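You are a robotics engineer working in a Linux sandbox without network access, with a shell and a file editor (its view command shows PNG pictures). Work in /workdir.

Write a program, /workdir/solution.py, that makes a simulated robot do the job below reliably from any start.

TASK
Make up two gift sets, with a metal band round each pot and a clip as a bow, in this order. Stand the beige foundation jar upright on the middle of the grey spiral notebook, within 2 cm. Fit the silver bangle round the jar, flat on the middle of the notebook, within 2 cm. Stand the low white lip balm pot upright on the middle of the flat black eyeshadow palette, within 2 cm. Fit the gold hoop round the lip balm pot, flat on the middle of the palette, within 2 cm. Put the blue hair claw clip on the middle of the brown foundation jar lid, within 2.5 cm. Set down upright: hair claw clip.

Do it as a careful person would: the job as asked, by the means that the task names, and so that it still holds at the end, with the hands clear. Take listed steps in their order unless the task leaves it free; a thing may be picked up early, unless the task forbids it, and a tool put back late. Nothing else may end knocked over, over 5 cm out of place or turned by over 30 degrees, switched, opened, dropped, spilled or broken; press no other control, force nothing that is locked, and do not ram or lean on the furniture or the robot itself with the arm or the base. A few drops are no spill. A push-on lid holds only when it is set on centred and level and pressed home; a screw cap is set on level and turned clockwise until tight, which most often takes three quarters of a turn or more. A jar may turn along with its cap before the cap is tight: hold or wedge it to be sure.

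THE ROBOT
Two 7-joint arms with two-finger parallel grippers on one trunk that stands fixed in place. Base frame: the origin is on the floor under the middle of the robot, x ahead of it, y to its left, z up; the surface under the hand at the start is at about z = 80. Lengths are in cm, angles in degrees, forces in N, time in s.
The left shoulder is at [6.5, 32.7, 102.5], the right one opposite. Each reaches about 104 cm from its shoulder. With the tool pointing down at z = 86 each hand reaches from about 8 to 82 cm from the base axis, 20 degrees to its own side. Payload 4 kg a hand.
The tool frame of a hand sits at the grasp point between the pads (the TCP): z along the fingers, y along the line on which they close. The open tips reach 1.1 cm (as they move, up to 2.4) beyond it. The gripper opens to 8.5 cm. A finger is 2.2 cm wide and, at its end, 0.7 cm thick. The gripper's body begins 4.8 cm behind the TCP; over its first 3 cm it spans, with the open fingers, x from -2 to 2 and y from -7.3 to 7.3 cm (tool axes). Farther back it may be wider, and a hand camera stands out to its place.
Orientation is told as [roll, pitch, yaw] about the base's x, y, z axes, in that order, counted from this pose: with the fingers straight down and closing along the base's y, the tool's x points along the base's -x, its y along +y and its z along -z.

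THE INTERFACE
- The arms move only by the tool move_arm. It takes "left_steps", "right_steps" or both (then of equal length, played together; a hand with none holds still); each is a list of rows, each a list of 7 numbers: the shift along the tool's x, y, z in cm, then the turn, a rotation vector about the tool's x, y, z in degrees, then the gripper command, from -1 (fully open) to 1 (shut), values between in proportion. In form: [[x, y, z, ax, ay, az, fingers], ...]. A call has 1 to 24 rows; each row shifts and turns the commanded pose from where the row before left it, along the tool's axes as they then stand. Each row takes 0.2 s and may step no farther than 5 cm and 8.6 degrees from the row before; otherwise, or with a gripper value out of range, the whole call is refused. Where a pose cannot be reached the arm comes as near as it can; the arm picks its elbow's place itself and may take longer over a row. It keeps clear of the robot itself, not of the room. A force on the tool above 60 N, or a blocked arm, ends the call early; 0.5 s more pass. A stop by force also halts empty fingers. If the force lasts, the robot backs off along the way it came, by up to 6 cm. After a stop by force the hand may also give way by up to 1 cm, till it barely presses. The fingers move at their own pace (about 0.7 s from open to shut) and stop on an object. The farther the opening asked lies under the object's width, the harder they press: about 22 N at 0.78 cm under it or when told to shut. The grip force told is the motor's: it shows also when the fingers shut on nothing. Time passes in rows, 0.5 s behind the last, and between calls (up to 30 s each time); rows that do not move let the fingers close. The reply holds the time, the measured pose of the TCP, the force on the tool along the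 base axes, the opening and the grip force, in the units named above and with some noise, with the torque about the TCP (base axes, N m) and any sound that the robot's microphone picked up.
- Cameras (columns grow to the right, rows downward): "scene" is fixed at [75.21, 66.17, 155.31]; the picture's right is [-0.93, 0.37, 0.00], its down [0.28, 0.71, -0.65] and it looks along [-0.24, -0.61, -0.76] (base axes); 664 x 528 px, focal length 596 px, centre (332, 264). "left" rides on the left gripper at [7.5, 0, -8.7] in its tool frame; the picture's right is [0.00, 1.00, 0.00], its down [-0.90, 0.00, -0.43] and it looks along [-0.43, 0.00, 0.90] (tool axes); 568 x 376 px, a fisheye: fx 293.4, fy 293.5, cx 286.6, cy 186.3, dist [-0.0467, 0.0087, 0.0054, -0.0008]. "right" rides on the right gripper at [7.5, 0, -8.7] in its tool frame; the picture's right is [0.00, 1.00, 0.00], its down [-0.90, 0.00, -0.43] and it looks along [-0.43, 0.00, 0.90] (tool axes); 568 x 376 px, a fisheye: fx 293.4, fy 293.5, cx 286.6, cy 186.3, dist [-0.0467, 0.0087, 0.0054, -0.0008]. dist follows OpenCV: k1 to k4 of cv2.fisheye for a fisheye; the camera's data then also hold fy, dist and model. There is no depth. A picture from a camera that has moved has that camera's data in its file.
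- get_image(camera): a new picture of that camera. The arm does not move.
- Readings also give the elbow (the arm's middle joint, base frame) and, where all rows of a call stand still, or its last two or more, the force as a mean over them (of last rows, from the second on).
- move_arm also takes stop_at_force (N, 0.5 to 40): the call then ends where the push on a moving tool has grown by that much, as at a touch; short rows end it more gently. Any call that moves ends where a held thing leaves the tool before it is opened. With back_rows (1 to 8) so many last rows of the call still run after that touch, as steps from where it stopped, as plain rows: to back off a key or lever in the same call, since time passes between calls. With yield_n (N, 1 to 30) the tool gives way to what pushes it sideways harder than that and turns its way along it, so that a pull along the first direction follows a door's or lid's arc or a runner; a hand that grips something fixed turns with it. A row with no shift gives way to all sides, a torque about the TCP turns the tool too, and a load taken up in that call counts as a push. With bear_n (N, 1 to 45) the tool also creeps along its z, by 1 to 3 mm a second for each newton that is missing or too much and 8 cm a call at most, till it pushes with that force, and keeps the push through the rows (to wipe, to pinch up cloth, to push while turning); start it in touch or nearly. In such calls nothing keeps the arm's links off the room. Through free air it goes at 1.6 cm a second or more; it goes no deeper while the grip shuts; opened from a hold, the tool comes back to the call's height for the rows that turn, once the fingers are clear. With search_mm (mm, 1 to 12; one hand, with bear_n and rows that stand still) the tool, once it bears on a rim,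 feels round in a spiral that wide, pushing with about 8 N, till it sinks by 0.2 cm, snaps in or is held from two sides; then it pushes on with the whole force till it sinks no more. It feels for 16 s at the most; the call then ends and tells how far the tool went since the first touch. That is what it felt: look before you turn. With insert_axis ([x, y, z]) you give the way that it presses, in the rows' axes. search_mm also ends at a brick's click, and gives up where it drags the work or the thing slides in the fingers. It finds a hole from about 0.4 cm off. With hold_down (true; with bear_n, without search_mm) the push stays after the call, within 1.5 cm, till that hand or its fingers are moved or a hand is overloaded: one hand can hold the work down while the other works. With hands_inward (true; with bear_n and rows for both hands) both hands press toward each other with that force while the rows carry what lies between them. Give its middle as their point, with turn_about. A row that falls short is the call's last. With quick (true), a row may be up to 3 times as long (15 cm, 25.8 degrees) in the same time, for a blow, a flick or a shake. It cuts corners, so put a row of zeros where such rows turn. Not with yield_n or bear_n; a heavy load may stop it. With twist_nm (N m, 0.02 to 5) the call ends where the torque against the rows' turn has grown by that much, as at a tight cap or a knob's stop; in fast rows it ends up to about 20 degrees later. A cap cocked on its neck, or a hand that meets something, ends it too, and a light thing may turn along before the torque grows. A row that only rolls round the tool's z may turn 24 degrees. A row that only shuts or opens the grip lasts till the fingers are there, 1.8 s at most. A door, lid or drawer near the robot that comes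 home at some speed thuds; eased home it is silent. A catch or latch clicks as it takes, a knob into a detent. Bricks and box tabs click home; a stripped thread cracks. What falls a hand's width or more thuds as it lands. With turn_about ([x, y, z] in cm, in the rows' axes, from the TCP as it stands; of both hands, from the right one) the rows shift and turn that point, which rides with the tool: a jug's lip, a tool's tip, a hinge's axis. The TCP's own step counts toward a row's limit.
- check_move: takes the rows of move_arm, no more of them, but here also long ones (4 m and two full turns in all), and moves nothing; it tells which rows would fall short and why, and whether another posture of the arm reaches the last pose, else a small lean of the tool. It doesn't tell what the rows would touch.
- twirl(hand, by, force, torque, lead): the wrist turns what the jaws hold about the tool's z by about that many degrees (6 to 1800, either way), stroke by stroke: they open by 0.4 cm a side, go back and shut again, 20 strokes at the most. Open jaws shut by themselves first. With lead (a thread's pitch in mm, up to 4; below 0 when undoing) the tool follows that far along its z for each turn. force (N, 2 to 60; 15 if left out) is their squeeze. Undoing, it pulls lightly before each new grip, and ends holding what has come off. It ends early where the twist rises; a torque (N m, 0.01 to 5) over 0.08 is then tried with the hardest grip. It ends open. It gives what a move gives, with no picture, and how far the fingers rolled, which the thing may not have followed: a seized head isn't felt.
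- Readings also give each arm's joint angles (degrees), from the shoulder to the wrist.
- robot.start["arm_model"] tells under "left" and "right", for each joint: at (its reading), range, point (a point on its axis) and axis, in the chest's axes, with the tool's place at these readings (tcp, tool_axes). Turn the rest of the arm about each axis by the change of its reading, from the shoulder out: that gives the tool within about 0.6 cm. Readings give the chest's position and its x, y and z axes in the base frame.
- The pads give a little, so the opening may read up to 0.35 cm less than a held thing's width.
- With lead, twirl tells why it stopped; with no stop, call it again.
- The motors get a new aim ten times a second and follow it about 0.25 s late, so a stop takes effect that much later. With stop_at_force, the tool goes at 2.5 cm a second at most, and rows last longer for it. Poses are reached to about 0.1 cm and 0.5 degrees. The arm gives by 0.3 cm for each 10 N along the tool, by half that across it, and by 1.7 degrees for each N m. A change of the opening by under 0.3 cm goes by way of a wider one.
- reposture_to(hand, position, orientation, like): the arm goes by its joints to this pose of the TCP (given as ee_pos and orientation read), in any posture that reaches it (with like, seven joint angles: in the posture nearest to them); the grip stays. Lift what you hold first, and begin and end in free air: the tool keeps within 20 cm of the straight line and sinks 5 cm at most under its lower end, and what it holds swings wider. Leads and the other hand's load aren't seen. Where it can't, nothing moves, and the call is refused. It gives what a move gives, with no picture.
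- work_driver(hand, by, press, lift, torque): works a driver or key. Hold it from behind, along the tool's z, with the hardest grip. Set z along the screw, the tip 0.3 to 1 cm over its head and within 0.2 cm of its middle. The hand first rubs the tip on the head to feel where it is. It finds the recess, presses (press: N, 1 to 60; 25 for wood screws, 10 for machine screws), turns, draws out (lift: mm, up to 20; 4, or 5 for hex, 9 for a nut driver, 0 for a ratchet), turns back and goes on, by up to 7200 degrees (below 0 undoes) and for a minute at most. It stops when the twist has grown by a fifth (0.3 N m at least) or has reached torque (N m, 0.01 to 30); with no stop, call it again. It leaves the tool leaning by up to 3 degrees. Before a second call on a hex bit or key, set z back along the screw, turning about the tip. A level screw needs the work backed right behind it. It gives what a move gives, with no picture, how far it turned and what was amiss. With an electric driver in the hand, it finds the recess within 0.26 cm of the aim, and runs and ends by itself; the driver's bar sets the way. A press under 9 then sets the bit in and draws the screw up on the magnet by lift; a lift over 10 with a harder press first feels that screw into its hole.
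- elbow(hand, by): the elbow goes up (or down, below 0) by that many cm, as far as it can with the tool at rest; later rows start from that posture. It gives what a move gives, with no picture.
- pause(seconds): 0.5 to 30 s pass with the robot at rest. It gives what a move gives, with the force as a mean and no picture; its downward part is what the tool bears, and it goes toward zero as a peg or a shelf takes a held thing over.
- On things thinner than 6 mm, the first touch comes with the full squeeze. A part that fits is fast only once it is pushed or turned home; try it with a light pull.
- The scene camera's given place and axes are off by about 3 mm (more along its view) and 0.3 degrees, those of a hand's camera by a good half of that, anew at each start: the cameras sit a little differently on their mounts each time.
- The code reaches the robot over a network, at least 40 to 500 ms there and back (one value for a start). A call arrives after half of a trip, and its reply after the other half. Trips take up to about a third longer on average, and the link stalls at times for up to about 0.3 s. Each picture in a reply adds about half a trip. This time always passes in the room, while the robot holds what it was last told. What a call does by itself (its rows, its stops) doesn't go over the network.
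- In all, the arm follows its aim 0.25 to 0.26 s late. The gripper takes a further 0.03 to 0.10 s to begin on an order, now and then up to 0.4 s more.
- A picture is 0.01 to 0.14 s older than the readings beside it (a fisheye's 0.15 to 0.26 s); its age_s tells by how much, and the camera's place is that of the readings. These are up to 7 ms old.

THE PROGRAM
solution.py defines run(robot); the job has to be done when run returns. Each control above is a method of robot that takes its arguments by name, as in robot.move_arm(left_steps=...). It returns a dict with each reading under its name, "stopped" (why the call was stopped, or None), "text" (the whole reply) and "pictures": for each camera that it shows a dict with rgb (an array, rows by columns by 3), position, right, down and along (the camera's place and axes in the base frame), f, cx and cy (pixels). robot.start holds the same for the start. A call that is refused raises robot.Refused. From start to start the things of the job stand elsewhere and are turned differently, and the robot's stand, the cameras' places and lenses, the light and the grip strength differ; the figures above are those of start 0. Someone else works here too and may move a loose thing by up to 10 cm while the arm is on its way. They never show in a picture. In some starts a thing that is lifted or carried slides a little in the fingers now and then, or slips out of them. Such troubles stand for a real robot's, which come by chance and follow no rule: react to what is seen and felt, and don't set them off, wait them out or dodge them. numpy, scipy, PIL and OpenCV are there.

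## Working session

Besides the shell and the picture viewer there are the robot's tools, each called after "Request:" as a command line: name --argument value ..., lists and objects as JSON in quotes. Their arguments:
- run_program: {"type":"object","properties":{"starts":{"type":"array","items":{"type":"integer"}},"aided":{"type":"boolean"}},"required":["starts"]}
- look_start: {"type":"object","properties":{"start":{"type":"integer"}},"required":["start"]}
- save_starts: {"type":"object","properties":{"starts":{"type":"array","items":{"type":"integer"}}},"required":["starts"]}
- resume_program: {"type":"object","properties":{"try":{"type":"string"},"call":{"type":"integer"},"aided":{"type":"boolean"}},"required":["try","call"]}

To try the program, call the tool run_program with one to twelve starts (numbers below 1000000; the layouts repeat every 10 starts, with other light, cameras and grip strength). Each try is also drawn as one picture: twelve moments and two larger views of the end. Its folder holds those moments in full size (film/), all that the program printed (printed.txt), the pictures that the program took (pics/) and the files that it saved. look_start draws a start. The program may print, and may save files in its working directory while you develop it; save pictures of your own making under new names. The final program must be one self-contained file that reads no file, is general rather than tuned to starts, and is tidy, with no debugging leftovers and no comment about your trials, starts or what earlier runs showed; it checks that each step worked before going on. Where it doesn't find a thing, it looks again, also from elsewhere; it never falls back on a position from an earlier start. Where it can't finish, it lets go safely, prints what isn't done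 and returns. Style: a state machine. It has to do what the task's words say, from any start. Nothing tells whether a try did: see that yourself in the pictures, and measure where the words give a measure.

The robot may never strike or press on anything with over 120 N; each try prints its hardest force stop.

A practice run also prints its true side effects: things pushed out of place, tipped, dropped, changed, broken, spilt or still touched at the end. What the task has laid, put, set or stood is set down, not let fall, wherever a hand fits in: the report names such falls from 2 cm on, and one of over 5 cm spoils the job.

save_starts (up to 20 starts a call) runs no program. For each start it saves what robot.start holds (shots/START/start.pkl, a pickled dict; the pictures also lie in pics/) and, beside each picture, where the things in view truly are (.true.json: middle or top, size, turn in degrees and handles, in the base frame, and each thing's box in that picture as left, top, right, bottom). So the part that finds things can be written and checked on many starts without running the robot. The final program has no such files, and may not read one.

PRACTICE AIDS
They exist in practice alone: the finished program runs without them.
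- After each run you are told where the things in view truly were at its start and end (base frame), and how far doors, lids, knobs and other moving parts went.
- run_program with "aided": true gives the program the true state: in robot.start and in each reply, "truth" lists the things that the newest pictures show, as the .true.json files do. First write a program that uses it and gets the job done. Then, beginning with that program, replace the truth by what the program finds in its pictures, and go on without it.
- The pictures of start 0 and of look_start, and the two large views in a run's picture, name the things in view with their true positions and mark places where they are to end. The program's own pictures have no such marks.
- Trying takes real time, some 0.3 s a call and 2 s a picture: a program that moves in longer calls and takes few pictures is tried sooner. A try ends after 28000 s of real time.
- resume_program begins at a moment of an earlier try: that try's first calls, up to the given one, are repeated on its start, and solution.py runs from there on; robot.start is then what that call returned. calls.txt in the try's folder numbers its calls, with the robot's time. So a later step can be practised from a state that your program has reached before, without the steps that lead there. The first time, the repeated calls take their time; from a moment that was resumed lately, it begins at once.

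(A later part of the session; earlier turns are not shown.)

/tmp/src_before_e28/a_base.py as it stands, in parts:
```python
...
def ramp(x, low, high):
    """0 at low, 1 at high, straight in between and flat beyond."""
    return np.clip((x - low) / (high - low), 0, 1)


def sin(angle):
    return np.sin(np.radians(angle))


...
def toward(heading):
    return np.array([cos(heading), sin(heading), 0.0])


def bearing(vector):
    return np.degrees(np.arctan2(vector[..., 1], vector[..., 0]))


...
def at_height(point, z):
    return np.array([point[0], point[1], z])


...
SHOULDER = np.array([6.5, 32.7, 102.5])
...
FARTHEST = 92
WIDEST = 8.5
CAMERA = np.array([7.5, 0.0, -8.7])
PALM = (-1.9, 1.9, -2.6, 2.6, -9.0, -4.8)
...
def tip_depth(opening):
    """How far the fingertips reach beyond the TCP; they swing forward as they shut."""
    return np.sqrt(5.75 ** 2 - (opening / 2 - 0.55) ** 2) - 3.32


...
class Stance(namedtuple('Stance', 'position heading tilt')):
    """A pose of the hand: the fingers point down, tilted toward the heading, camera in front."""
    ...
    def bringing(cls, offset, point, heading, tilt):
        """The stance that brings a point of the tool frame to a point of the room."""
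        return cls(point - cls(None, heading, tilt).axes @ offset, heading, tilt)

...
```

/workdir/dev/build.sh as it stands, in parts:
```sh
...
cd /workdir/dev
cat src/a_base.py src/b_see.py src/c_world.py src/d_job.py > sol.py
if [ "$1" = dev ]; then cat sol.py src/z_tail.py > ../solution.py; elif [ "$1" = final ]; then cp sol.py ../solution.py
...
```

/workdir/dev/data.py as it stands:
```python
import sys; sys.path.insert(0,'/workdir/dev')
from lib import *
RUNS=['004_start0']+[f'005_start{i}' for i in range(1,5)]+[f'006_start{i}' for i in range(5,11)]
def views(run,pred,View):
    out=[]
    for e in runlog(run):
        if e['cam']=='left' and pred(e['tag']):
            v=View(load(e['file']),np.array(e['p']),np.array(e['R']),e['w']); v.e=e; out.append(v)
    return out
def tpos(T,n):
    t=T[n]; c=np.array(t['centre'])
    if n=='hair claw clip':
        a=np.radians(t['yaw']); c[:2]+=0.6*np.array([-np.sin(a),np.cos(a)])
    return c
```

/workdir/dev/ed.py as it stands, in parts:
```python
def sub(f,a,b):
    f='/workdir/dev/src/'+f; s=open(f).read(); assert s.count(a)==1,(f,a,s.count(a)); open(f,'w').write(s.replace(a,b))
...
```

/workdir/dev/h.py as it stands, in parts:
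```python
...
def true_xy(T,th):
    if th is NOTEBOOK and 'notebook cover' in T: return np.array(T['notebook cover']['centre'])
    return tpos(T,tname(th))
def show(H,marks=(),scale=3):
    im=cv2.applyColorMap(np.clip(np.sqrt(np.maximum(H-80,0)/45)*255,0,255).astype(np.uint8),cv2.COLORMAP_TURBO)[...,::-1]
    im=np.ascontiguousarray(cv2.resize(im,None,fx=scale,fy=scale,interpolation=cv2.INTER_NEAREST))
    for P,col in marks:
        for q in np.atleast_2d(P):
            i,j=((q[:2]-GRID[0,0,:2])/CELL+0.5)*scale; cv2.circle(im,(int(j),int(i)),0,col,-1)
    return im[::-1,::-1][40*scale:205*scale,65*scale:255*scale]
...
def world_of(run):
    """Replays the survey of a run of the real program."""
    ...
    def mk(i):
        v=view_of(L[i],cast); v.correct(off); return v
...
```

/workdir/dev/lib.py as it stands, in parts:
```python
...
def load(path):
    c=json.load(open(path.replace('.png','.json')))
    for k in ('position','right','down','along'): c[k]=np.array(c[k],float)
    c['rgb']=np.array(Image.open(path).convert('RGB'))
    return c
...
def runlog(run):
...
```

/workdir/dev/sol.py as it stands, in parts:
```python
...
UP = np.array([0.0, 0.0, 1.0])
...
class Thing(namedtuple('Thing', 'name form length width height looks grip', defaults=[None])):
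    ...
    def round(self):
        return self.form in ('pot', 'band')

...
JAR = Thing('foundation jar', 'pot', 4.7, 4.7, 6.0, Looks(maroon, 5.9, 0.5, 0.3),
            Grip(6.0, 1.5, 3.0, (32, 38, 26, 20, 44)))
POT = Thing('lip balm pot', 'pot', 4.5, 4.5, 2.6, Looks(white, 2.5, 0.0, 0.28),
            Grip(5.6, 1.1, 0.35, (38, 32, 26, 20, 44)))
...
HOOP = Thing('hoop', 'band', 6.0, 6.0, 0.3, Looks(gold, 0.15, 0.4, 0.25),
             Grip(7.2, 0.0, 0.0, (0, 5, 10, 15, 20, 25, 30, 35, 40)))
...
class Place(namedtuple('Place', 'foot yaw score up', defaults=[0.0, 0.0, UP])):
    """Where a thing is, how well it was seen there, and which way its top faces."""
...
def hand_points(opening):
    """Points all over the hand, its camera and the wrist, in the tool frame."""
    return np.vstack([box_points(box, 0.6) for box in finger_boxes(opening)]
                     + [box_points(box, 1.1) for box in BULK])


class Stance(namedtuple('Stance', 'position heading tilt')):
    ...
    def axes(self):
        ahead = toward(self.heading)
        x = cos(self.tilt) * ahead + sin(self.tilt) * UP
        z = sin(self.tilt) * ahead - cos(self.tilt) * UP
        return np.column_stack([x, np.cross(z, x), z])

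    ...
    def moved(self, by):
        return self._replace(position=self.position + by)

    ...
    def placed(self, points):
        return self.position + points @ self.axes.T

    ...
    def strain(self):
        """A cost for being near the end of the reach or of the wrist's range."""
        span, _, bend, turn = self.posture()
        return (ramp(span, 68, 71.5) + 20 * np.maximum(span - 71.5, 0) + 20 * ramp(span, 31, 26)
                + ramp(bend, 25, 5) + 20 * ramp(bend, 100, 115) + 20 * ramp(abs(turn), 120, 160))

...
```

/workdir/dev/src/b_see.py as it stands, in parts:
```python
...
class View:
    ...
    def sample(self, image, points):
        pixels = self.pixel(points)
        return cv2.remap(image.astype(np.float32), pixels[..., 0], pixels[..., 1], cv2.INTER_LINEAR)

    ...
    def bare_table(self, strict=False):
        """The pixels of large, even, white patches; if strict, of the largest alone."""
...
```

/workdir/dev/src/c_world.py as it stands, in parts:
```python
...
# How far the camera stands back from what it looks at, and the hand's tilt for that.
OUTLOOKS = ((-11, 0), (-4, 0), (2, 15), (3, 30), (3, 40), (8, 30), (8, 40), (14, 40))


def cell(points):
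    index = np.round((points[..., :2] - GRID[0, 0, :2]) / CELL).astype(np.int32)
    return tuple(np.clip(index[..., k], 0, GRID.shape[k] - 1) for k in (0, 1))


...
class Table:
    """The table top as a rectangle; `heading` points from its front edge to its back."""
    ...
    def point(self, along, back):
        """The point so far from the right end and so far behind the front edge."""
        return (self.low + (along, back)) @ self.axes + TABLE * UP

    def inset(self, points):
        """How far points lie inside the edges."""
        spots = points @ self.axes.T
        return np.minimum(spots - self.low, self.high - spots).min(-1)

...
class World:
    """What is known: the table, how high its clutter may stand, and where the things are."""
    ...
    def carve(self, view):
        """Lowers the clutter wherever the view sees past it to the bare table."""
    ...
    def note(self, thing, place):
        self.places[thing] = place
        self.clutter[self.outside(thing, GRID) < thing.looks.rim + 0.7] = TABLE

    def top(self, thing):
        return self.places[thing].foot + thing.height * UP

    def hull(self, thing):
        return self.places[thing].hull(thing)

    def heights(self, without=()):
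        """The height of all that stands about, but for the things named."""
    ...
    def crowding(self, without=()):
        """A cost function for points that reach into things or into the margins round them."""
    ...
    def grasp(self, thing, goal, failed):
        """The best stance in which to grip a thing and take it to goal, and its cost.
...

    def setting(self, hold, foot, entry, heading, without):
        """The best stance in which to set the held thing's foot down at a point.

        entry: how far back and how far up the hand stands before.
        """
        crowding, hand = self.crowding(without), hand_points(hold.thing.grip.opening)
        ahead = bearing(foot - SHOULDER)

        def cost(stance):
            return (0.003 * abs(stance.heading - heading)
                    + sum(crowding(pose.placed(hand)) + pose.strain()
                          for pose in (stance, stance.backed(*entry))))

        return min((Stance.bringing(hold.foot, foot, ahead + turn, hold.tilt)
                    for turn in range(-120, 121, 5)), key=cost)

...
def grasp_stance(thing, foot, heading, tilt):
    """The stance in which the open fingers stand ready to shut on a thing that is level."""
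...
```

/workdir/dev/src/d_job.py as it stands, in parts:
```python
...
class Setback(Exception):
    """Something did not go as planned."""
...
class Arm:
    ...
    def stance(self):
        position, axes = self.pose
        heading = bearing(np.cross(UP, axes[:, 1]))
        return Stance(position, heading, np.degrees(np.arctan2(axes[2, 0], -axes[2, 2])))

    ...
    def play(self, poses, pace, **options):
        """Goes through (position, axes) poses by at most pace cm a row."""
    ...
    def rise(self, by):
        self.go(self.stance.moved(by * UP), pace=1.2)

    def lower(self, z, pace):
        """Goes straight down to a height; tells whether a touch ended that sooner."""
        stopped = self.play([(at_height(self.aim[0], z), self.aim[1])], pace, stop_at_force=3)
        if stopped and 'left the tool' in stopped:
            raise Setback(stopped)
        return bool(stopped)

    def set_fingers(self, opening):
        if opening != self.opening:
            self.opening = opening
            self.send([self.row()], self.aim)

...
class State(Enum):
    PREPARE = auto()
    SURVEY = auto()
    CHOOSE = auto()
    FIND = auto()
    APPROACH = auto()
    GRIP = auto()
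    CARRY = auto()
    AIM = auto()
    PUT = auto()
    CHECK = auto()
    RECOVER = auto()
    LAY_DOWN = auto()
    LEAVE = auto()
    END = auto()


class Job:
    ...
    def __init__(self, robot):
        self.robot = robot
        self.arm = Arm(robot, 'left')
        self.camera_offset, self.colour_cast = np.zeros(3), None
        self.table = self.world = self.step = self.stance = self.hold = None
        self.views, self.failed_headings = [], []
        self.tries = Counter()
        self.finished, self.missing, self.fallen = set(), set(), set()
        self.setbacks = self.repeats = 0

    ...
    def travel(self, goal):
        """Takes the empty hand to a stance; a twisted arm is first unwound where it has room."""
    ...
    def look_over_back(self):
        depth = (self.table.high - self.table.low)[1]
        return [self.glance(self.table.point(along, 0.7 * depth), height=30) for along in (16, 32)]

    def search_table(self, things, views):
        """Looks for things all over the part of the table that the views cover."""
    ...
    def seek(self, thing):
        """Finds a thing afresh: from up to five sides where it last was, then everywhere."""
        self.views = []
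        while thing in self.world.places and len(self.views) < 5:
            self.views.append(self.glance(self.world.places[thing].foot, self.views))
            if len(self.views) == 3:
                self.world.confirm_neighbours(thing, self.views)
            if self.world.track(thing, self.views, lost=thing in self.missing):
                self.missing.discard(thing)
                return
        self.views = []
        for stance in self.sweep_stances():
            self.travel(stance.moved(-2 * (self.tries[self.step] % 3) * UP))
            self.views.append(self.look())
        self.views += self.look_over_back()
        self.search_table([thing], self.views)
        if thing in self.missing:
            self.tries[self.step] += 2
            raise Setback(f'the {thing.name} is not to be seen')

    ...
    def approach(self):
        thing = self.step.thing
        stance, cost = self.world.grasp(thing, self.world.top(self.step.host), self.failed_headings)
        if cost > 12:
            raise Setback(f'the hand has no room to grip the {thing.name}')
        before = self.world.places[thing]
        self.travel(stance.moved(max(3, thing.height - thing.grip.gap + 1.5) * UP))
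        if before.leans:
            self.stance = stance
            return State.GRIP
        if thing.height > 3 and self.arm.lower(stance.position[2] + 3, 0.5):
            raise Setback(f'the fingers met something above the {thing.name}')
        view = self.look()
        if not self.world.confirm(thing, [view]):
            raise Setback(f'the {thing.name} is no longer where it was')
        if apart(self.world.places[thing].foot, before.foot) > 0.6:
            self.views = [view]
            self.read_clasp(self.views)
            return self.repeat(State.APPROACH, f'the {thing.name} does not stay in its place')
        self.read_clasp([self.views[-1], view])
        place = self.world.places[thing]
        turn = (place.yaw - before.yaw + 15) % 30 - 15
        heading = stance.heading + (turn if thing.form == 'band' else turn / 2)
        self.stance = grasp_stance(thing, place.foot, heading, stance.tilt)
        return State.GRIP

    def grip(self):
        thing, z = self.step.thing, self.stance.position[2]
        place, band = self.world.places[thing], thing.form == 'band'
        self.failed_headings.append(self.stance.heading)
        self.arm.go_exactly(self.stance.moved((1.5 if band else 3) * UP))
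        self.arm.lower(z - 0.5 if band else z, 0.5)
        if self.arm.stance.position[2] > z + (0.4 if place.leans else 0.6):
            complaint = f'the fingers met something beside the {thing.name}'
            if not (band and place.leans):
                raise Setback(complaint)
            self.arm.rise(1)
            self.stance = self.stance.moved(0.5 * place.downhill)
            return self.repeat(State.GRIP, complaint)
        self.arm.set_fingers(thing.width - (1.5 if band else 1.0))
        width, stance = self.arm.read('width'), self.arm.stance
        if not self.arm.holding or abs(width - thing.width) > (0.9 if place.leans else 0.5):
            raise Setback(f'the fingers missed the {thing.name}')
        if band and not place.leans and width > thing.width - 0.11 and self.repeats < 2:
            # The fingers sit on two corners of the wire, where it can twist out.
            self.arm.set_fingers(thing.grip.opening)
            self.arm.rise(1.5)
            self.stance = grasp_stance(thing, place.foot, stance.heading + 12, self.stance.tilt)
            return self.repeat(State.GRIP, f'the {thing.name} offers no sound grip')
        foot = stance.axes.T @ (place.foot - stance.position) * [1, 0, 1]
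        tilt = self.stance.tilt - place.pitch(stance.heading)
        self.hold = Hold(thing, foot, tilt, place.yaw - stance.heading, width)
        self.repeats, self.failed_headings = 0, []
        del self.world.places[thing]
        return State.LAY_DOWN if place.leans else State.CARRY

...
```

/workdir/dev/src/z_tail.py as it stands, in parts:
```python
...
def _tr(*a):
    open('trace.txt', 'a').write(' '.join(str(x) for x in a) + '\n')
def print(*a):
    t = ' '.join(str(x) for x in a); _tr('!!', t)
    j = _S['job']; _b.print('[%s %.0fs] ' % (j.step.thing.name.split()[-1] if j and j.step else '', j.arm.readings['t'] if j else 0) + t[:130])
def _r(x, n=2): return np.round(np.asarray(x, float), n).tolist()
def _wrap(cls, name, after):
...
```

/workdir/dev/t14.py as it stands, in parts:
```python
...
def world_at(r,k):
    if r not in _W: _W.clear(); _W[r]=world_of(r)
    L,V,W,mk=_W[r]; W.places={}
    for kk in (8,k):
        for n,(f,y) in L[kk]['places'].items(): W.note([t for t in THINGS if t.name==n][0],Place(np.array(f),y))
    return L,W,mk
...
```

```bash
cd /workdir/dev; python3 - <<'EOF'
from h import *
L=runlog('018_start89')
ims=[np.asarray(load(L[k]['file'])['rgb']) for k in (22,23,24,25)]
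Image.fromarray(np.vstack([np.hstack(ims[:2]),np.hstack(ims[2:])])).save('/workdir/v/a.png')
EOF
```

```text
(no output)
```

View /workdir/v/a.png

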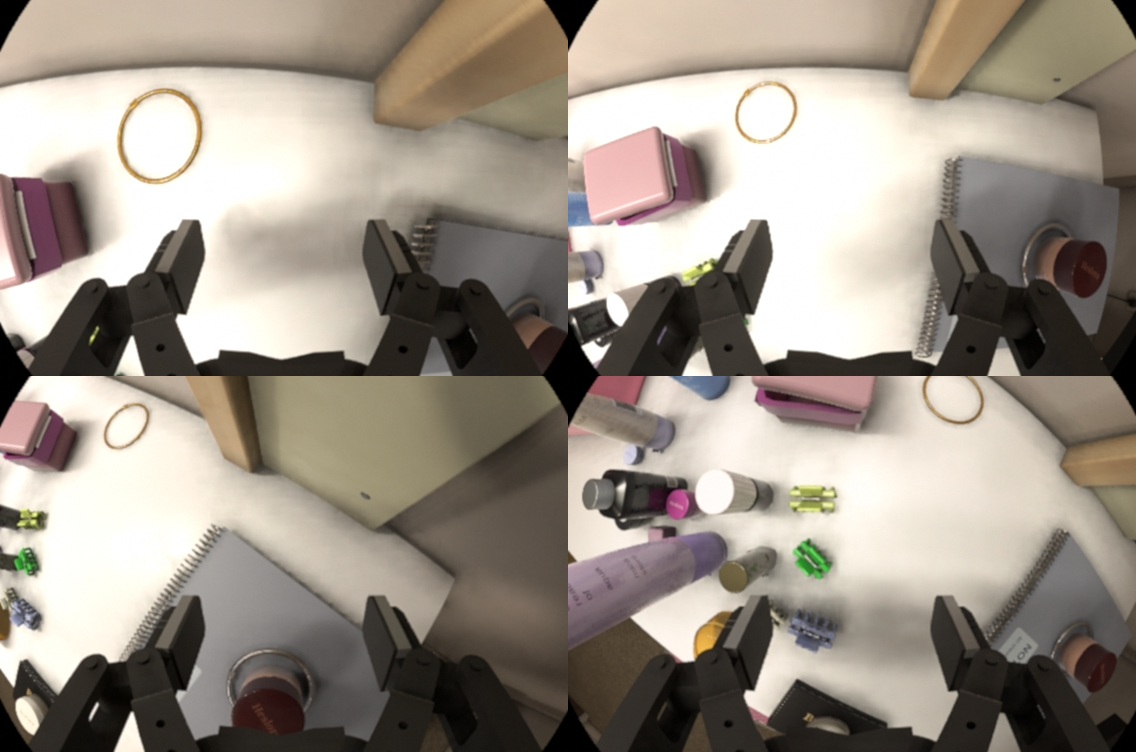

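```bash
cd /workdir/dev; cat > t22.py <<'EOF'
from t14 import *
r='018_start89'; L,W,mk=world_at(r,27)
for k in range(8,28):
    if L[k]['tag'].split()[0] in('find','check'): W.carve(mk(k))
W.note(HOOP,Place(np.array([84.7,-0.2,80.]),2))
print(W.table.heading,W.table.low,W.table.high,W.table.inset(W.places[HOOP].foot))
st,c=W.grasp(HOOP,W.top(POT),[]); print(st,c,st.strain())
H=W.heights([HOOP]); P=st.placed(hand_points(7.2)); bad=P[H[cell(P)]>P[:,2]+0.1]
print(len(bad), bad[::10])
im=show(H,[(W.hull(HOOP),(255,255,255)),(P[P[:,2]<95][::3],(0,0,0)),(bad,(255,0,255))],6)
Image.fromarray(im[:600,400:]).save('/workdir/v/a.png')
EOF
python3 t22.py
```

```text
-45.0 [23.51922093 23.19309919] [119.64247061  63.0739261 ] 3.0405603729313952
Stance(position=array([ 8.41184559e+01, -6.57399758e-02,  8.18978235e+01]), heading=np.float64(-13.000000000000004), tilt=40) 14.545576471819953 0.14959988199165633
43 [[83.26992727 -4.43689497 80.        ]
 [83.60900901 -4.51517816 82.15221289]
 [85.00763517 -4.40189721 81.41413274]
 [83.71828708 -4.55751206 82.86961718]
 [81.87145469 -6.42321638 85.75858504]]
```

View /workdir/v/a.png

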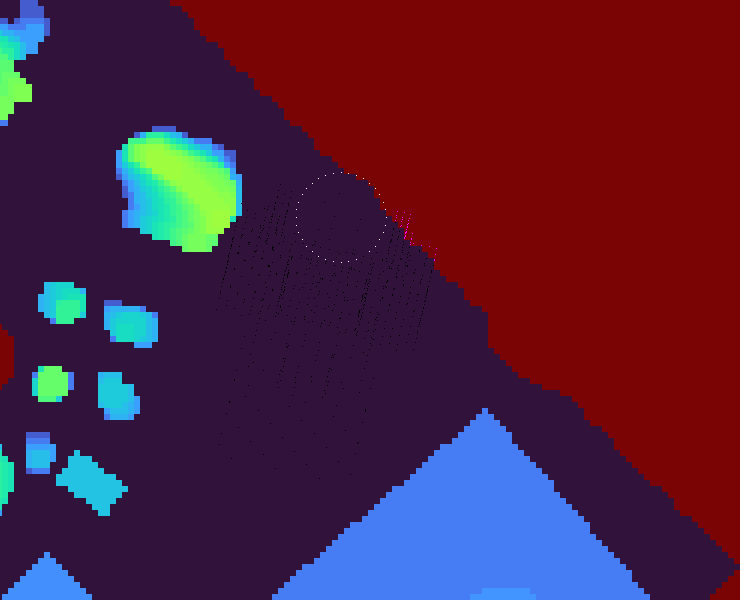

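```bash
cd /workdir/dev; cat >> t22.py <<'EOF'
cr=W.crowding([HOOP]); hand=hand_points(7.2)
for h in (-73,-58,-43,-28,-13):
    print(h,[(t,round(float(cr(s.placed(hand))),1),round(float(s.strain()+s.moved(4*UP).strain()),1)) for t in (15,25,30,35,40,45,50) for s in [grasp_stance(HOOP,W.places[HOOP].foot,h,t)]])
ims=[]
for k in (6,7,22,23):
    v=mk(k); G=np.array([[W.table.point(a,b) for a in np.arange(0,70,0.1)] for b in np.arange(50,28,-0.1)],np.float32)[:,::-1]
    im=(v.sample(v.rgb,np.ascontiguousarray(G))*255).astype(np.uint8); b=v.sample(v.bare_table(),np.ascontiguousarray(G))>0.5; s=v.sample(v.bare_table(True),np.ascontiguousarray(G))>0.5
    im[b,2]//=2; im[s,0]//=2; im[int((50-(W.table.high-W.table.low)[1])*10)]=(255,0,0); ims.append(im)
Image.fromarray(np.vstack(ims)).save('/workdir/v/a.png')
EOF
python3 t22.py | tail -5; cat > t23.py <<'EOF'
from h import *
from multiprocessing import Pool
import os
def one(r):
    L,V,W,mk=world_of(r); t=W.table; t2=Table(V); j=true_xy(L[7]['truth'],JAR)@t.axes.T
    return '%s h%.1f front %.1f back %.1f right %.1f | all 8 views h%.1f back %.1f'%(r,t.heading,t.low[1]-j[1],t.high[1]-j[1],t.low[0]-j[0],t2.heading,t2.high[1]-true_xy(L[7]['truth'],JAR)@t2.axes[1])
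for l in Pool(2).imap(one,[os.path.basename(d) for p in sys.argv[1:] for d in sorted(glob.glob('/workdir/runs/%s*'%p))]): print(l,flush=True)
EOF
python3 t23.py 018 016
```

```text
-73 [(15, 33.5, 378.5), (25, 22.9, 249.1), (30, 19.0, 190.0), (35, 19.5, 135.7), (40, 23.2, 86.7), (45, 26.8, 43.7), (50, 29.5, 7.3)]
-58 [(15, 25.1, 320.5), (25, 15.3, 145.5), (30, 15.7, 63.3), (35, 17.8, 1.8), (40, 21.7, 0.7), (45, 25.8, 0.0), (50, 28.9, 0.0)]
-43 [(15, 22.0, 280.2), (25, 17.1, 72.4), (30, 17.5, 1.6), (35, 18.0, 0.2), (40, 20.1, 0.0), (45, 21.4, 0.1), (50, 22.3, 0.3)]
-28 [(15, 28.8, 261.0), (25, 20.0, 37.2), (30, 18.3, 1.0), (35, 17.0, 0.0), (40, 16.4, 0.3), (45, 16.1, 1.3), (50, 15.6, 1.9)]
-13 [(15, 36.3, 264.5), (25, 25.6, 43.7), (30, 20.9, 1.1), (35, 16.4, 0.0), (40, 13.6, 0.1), (45, 11.4, 1.0), (50, 10.3, 1.4)]
018_start80 h-45.0 front -4.8 back 35.1 right -52.2 | all 8 views h-45.0 back 35.6
018_start81 h-45.0 front -4.8 back 34.7 right -52.0 | all 8 views h-45.0 back 35.6
018_start82 h-45.0 front -5.0 back 34.0 right -52.1 | all 8 views h-45.0 back 35.1
018_start83 h-45.0 front -4.8 back 35.1 right -52.2 | all 8 views h-45.0 back 35.9
018_start84 h-45.0 front -5.0 back 34.0 right -52.1 | all 8 views h-45.0 back 35.1
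018_start85 h-45.5 front -5.0 back 34.3 right -51.9 | all 8 views h-45.5 back 35.6
018_start86 h-45.0 front -4.9 back 34.7 right -52.4 | all 8 views h-45.0 back 35.6
018_start87 h-45.5 front -4.9 back 35.0 right -52.1 | all 8 views h-45.5 back 35.9
018_start88 h-45.0 front -4.8 back 34.8 right -52.5 | all 8 views h-45.0 back 35.6
018_start89 h-45.0 front -4.8 back 35.1 right -52.4 | all 8 views h-45.0 back 35.9
016_start60 h-45.5 front -5.2 back 35.0 right -51.9 | all 8 views h-45.5 back 35.6
016_start61 h-45.0 front -4.8 back 34.8 right -52.0 | all 8 views h-45.0 back 35.6
016_start62 h-45.0 front -5.0 back 34.9 right -52.1 | all 8 views h-45.0 back 35.7
016_start63 h-45.0 front -5.4 back 34.5 right -51.9 | all 8 views h-45.0 back 35.4
016_start64 h-45.0 front -5.0 back 34.9 right -52.1 | all 8 views h-45.0 back 35.7
016_start65 h-45.0 front -4.5 back 35.4 right -52.5 | all 8 views h-45.0 back 35.9
016_start66 h-45.0 front -4.9 back 34.4 right -52.1 | all 8 views h-45.0 back 35.3
016_start67 h-45.0 front -4.8 back 35.4 right -52.0 | all 8 views h-45.0 back 35.9
016_start68 h-45.0 front -4.8 back 34.5 right -51.6 | all 8 views h-45.0 back 35.4
016_start69 h-45.0 front -5.4 back 34.5 right -52.2 | all 8 views h-45.0 back 35.1
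```

View /workdir/v/a.png

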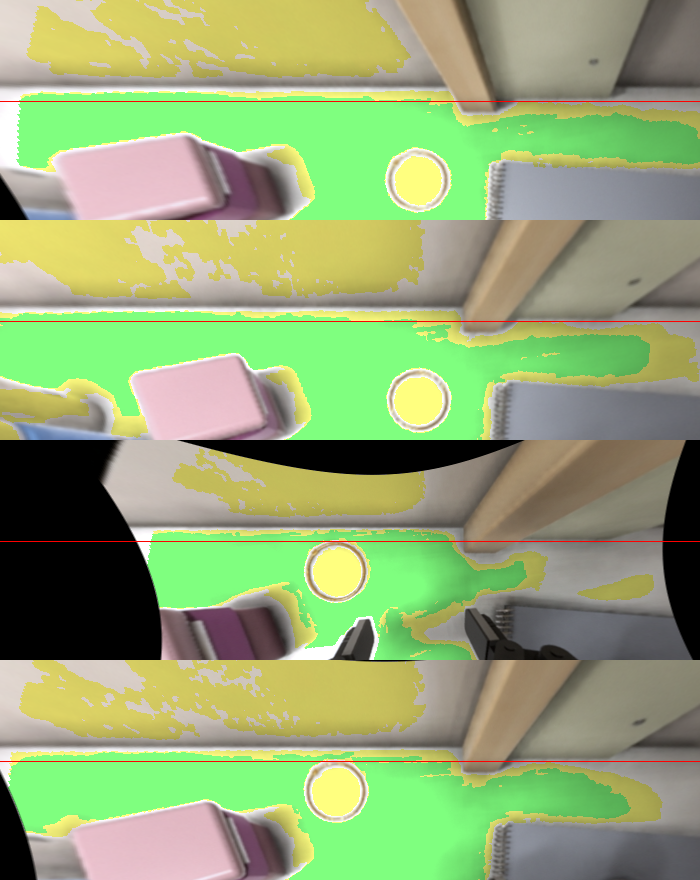

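```bash
cd /workdir/dev; cat > t22.py <<'EOF'
from t14 import *
r='018_start89'; L,W,mk=world_at(r,27)
for k in range(8,28):
    if L[k]['tag'].split()[0] in('find','check'): W.carve(mk(k))
W.note(HOOP,Place(np.array([84.7,-0.2,80.]),2))
H=W.heights([HOOP]); ims=[]
for h,t in ((-43,35),(-28,35)):
    st=grasp_stance(HOOP,W.places[HOOP].foot,h,t)
    hp=hand_points(7.2); P=st.placed(hp); m=H[cell(P)]>P[:,2]+0.1; bad=P[m]
    print(len(bad), np.round(np.hstack([bad,hp[m]])[::max(1,len(bad)//14)],1))
    im=show(H,[(W.hull(HOOP),(255,255,255)),(P,(0,0,0)),(bad,(255,0,255))],6); ims.append(im[:600,400:1000])
Image.fromarray(np.hstack(ims)).save('/workdir/v/a.png')
EOF
python3 t22.py
```

```text
107 [[86.1  7.6 84.1 -1.9 -6.7 -4. ]
 [85.4  6.8 84.1 -1.9 -5.6 -4. ]
 [84.3  9.4 87.7 -1.9 -6.7 -8.4]
 [85.9  7.8 84.6 -1.9 -6.7 -4.6]
 [84.8  8.1 85.9 -1.9 -6.1 -6.2]
 [83.7  8.3 87.3 -1.9 -5.6 -7.9]
 [85.4  6.8 84.1 -1.9 -5.6 -4. ]
 [85.3  8.4 86.7 -1.4 -6.7 -6.8]
 [86.1  6.9 84.4 -1.4 -6.1 -4. ]
 [85.9  7.9 86.6 -0.8 -6.7 -6.2]
 [85.   8.7 89.1 -0.3 -6.7 -9. ]
 [86.6  7.2 86.  -0.3 -6.7 -5.1]
 [86.   7.7 88.1  0.3 -6.7 -7.3]
 [85.7  8.1 89.7  0.8 -6.7 -9. ]
 [84.9  7.2 89.7  0.8 -5.6 -9. ]
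 [86.4 -2.4 94.4  9.8  0.4 -8.4]]
84 [[83.4 -4.6 80.9  0.6  4.4  1.6]
 [84.   7.7 84.1 -1.9 -6.7 -4. ]
 [84.7  7.4 83.9 -1.4 -6.7 -3.4]
 [85.7  6.8 83.3 -0.8 -6.7 -2.2]
 [82.9  8.3 85.9 -1.9 -6.7 -6.2]
 [82.8  8.4 87.1 -1.4 -6.7 -7.3]
 [84.4  7.5 84.4 -1.4 -6.7 -4. ]
 [84.3  7.6 85.7 -0.8 -6.7 -5.1]
 [84.1  7.7 86.9 -0.3 -6.7 -6.2]
 [83.9  7.8 88.1  0.3 -6.7 -7.3]
 [85.6  6.9 85.4  0.3 -6.7 -4. ]
 [85.2  7.1 87.   0.8 -6.7 -5.7]
 [84.7  7.4 88.7  1.4 -6.7 -7.3]
 [84.8  7.3 89.5  1.9 -6.7 -7.9]]
```

View /workdir/v/a.png

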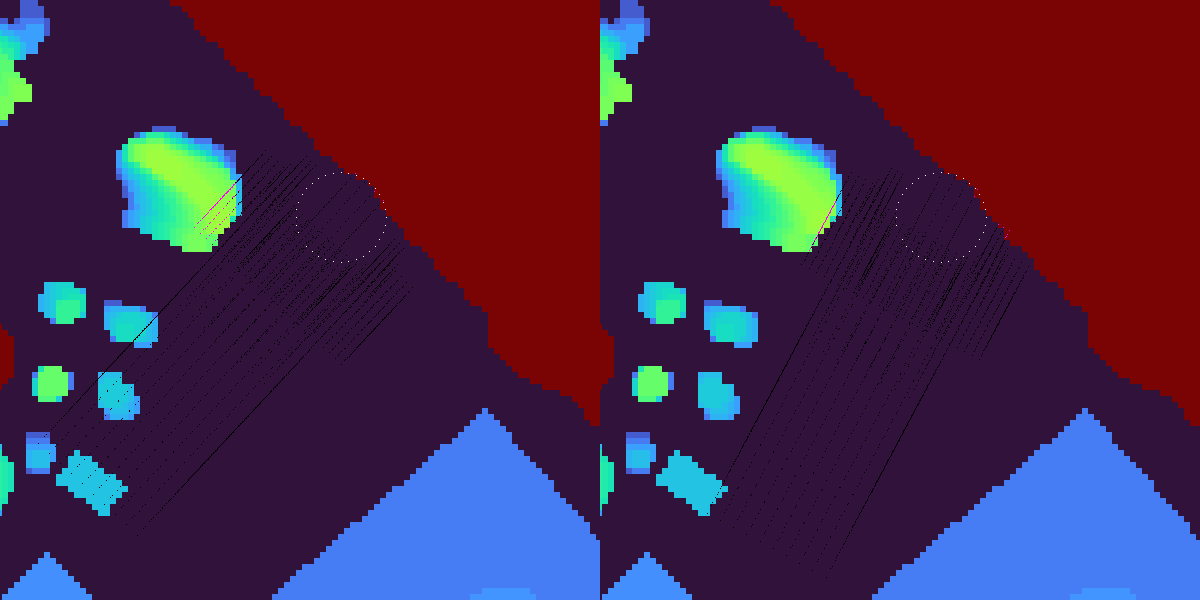

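```bash
cd /workdir/runs; grep -h "  grasp" 01[5-8]_*/trace.txt | awk '{n=$2; for(i=1;i<=NF;i++) if($i=="cost") c=$(i+1); print n, c}' | sort -k1,1 -k2,2n | awk '{a[$1]=a[$1]" "$2} END{for(k in a) print k": "a[k]}' | cut -c1-900; grep -l "no longer where" */printed.txt | wc -l; ls | wc -l; grep -h "no room" */printed.txt | sed 's/.*Setback//' | sort | uniq -c; grep -l "no room" */printed.txt
```

```text
hair:  0.04 0.04 0.07 0.10 0.10 0.11 0.11 0.26 0.26 0.26 0.26 0.27 0.27 0.28 0.28 0.28 0.28 0.28 0.29 0.29 0.29 0.30 0.32 0.32 0.33 0.34 0.35 0.35 0.35 0.37 0.37 0.37 0.38 0.57 0.98 1.30 1.44 1.53 1.96 1.96 2.21 2.21 2.38 2.45 3.25 6.06 6.19 6.21 6.49 6.56 6.56 6.58
lip:  0.08 0.09 0.09 0.09 0.17 0.17 0.18 0.18 0.19 0.19 0.25 0.28 0.43 0.54 0.56 0.78 0.84 0.85 0.86 0.88 0.91 0.92 0.92 0.92 0.93 0.95 0.96 0.99 1.00 1.01 1.03 1.06 1.13 1.14 1.15 1.16 1.16 1.22 1.27 1.28 1.28 1.30 1.32 1.36 1.43 1.48 1.57 2.41
hoop:  0.08 0.09 0.11 0.11 0.12 0.12 0.15 0.20 0.20 0.22 0.25 0.25 0.25 0.26 0.27 0.27 0.31 0.31 0.31 0.32 0.32 0.33 0.34 0.34 0.40 0.40 0.41 0.41 0.41 0.42 0.45 0.46 0.46 0.46 0.47 0.48 0.52 0.52 0.52 0.52 0.52 0.54 0.55 0.57 0.58 0.59 0.60 0.60 0.61 0.61 0.63 0.65 0.65 0.66 0.74 0.75 0.80 0.83 0.83 0.84 0.84 1.15 1.47 1.76 2.02 3.25 3.50 4.51 4.63 4.92 4.99 5.09 5.27 5.42 5.95 6.01 6.06 6.12 6.29 6.42 6.67 6.83 7.04 7.46 8.01 12.43 12.56 12.58 12.59 13.17 14.62 17.57
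foundation:  0.06 0.07 0.07 0.07 0.07 0.07 0.07 0.07 0.07 0.07 0.07 0.07 0.07 0.07 0.07 0.08 0.08 0.08 0.08 0.08 0.08 0.08 0.08 0.08 0.08 0.08 0.08 0.08 0.08 0.08 0.08 0.08 0.08 0.09 0.09 0.09 0.09 0.09 0.09 0.09 0.09 0.10 0.10 0.11 0.27
bangle:  0.00 0.01 0.03 0.03 0.04 0.05 0.05 0.06 0.07 0.08 0.09 0.10 0.11 0.13 0.14 0.16 0.17 0.17 0.18 0.18 0.18 0.18 0.19 0.20 0.21 0.22 0.22 0.23 0.24 0.24 0.25 0.25 0.27 0.29 0.34 0.38 0.43 0.44 0.44 0.47 0.49 0.58 0.59 0.61 0.82 0.83 0.84 0.84 0.88 0.93 0.99 1.33 1.70
19
81
      4  in APPROACH: the hand has no room to grip the hair claw clip
      7  in APPROACH: the hand has no room to grip the hoop
011_start27/printed.txt
013_start45/printed.txt
013_start46/printed.txt
018_start89/printed.txt
```

```bash
cd /workdir/dev; python3 t23.py 011 012 013 014 015 017 2>&1 | awk '{print $NF, $(NF-2), $6, $1}' | sort -n | awk 'NR<=3{print} {l[NR]=$0} END{print "..."; for(i=NR-5;i<=NR;i++) print l[i]; print NR}'
cat > e32.py <<'EOF'
from ed import *
sub('a_base.py', """WIDEST = 8.5
""", """WIDEST, NARROW = 8.5, 0.5
""")
sub('c_world.py', """    def setting(self, hold, foot, entry, heading, without):
""", """    def haul(self, band):
        \"\"\"The best way to slide a band out of a nook with the fingertips set into it.

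        Gives the first and the last stance, where the band ends, and the cost.
        \"\"\"
        foot, crowding = self.places[band].foot, self.crowding([band])
        shut, opened = hand_points(NARROW), hand_points(band.grip.opening)
        tips, slack = np.array([-0.5, 0, tip_depth(NARROW)]), band.radius - band.height - 1.3
        offers = []
        for direction, length in itertools.product(range(0, 360, 30), (4, 8)):
            way = np.linspace(0, length, 5)[1:, None] * toward(direction)
            end = foot + way[-1]
            price = (0.1 * length + 20 * ramp(self.table.inset(end), band.radius + 2, band.radius)
                     + sum(crowding(foot + shift + band.hull(0)) for shift in way))
            for turn, tilt in itertools.product(range(-60, 61, 15), (0, 15, 30, 40)):
                heading = bearing(foot - SHOULDER) + turn
                first = Stance.bringing(tips, foot + 0.6 * sin(tilt) * UP, heading, tilt)
                middle, last = (first.moved(way[k] + slack * toward(direction)) for k in (1, -1))
                cost = (price + crowding(grasp_stance(band, end, heading, tilt).placed(opened)) / 2
                        + sum(crowding(pose.placed(shut)) + pose.strain()
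                              for pose in (first, middle, last)))
                offers.append((first, last, end, cost))
        return min(offers, key=lambda offer: offer[-1])

    def setting(self, hold, foot, entry, heading, without):
""")
sub('d_job.py', """    APPROACH = auto()
""", """    APPROACH = auto()
    SLIDE_OUT = auto()
""")
sub('d_job.py', """        if cost > 12:
            raise Setback(f'the hand has no room to grip the {thing.name}')
        before = self.world.places[thing]
""", """        before = self.world.places[thing]
        if cost > 9 and thing.form == 'band' and not before.leans:
            if self.world.haul(thing)[-1] < min(cost, 15):
                return State.SLIDE_OUT
        if cost > 12:
            raise Setback(f'the hand has no room to grip the {thing.name}')
""")
sub('d_job.py', """    def grip(self):
""", """    def slide_out(self):
        band = self.step.thing
        first, last, end, _ = self.world.haul(band)
        self.arm.set_fingers(NARROW)
        self.travel(first.moved(2 * UP))
        self.arm.lower(first.position[2] - 0.5, 0.25)
        z = self.arm.stance.position[2]
        if z > first.position[2] + 0.5:
            raise Setback(f'the fingers met something above the {band.name}')
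        stopped = self.arm.play([(at_height(last.position, z), last.axes)], 0.5, stop_at_force=8)
        self.world.places[band] = Place(end)
        if stopped:
            raise Setback(stopped)
        self.arm.rise(4)
        return State.CHOOSE

    def grip(self):
""")
sub('d_job.py', """        self.views += self.look_over_back()
        self.search_table([thing for""", """        self.views += self.look_over_back()
        self.table = self.world.table = Table(self.views)
        for view in self.views[-2:]:
            self.world.carve(view)
        self.search_table([thing for""")
EOF
python3 e32.py; ./build.sh; cat > t22.py <<'EOF'
from t14 import *
r='018_start89'; L,W,mk=world_at(r,27)
W.table=Table([mk(k) for k in range(8)])
for k in range(6,28):
    if L[k]['tag'].split()[0] in('find','check','survey'): W.carve(mk(k))
for p in ([84.7,-0.2],[80,-5],[77,8],[86,1],[74,13],[70,-14]):
    W.places[HOOP]=Place(np.array([*p,80.]),2); W.note(HOOP,W.places[HOOP])
    st,c=W.grasp(HOOP,W.top(POT),[]); t0=time.time(); a,b,e,c2=W.haul(HOOP)
    print(p,'grasp h%.0f t%.0f %.1f'%(*st[1:],c),'| haul h%.0f t%.0f'%a[1:],np.round(a.position,1),np.round(e,1),'%.1f'%c2,'%.1fs'%(time.time()-t0))
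EOF
python3 t22.py
```

```text
35.1 h-45.0 34.8 013_start43
35.4 h-45.0 34.2 012_start38
35.4 h-45.0 34.5 011_start29
...
35.9 h-45.0 35.3 012_start37
35.9 h-45.0 35.4 013_start40
35.9 h-45.0 35.6 013_start45
35.9 h-45.5 35.4 012_start39
36.0 h-45.0 35.1 011_start24
36.2 h-45.0 35.1 012_start33
27
[84.7, -0.2] grasp h-13 t40 8.0 | haul h-8 t40 [83.5 -0.  82.6] [76.7 -0.2 80. ] 2.1 5.9s
[80, -5] grasp h-43 t40 1.2 | haul h-57 t40 [79.4 -4.  82.6] [76.   1.9 80. ] 0.9 5.8s
[77, 8] grasp h-43 t15 1.6 | haul h-4 t30 [76.2  8.1 82.6] [77.  4. 80.] 0.4 5.7s
[86, 1] grasp h-13 t40 21.4 | haul h-7 t40 [84.8  1.1 82.6] [78.  1. 80.] 8.3 5.6s
[74, 13] grasp h47 t20 0.7 | haul h44 t40 [73.2 12.2 82.6] [72.   9.5 80. ] 0.6 5.9s
[70, -14] grasp h-43 t40 3.1 | haul h-66 t40 [ 69.5 -12.9  82.6] [74.  -7.1 80. ] 31.3 5.9sawk: cmd. line:1: (FILENAME=- FNR=28) fatal: attempt to access field -1
```

```bash
cd /workdir/dev; cat > e33.py <<'EOF'
from ed import *
sub('c_world.py', """def cell(points):
""", """# first, last: the stances of the hand; end: where the band comes to lie.
Haul = namedtuple('Haul', 'first last end cost')


def cell(points):
""")
sub('c_world.py', """OUTLOOKS = ((-11, 0), (-4, 0), (2, 15), (3, 30), (3, 40), (8, 30), (8, 40), (14, 40))


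""", """OUTLOOKS = ((-11, 0), (-4, 0), (2, 15), (3, 30), (3, 40), (8, 30), (8, 40), (14, 40))

""")
sub('c_world.py', """        \"\"\"The best way to slide a band out of a nook with the fingertips set into it.

        Gives the first and the last stance, where the band ends, and the cost.
        \"\"\"
""", """        \"\"\"The best way to slide a band out of a nook with the fingertips set into it.\"\"\"
""")
sub('c_world.py', """                offers.append((first, last, end, cost))
        return min(offers, key=lambda offer: offer[-1])
""", """                offers.append(Haul(first, last, end, cost))
        return min(offers, key=lambda offer: offer.cost)
""")
sub('d_job.py', """        if cost > 9 and thing.form == 'band' and not before.leans:
            if self.world.haul(thing)[-1] < min(cost, 15):
                return State.SLIDE_OUT
""", """        if cost > 7 and thing.form == 'band' and not before.leans:
            self.haul = self.world.haul(thing)
            if self.haul.cost < min(cost - 3, 15):
                return State.SLIDE_OUT
""")
sub('d_job.py', """        first, last, end, _ = self.world.haul(band)
""", """        first, last, end, _ = self.haul
""")
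sub('d_job.py', "self.stance = self.hold = None", "self.stance = self.hold = self.haul = None")
EOF
python3 e33.py; cat > plan3.py <<'EOF'
def PLAN(r): return {}
_forced = set(); _grasp = World.grasp
def _g(self, thing, goal, failed):
    st, c = _grasp(self, thing, goal, failed)
    if thing.form == 'band' and thing not in _forced:
        _forced.add(thing); return st, 11.9
    return st, c
World.grasp = _g
_wrap(World, 'haul', lambda s, o, b: _tr('  haul', _r(o.first.position), 'h%.0f t%.0f' % o.first[1:], _r(s.places[b].foot), '->', _r(o.end), 'cost %.1f' % o.cost))
EOF
./build.sh drop plan3.py; python3 -c "import sol"
```

```text
(no output)
```

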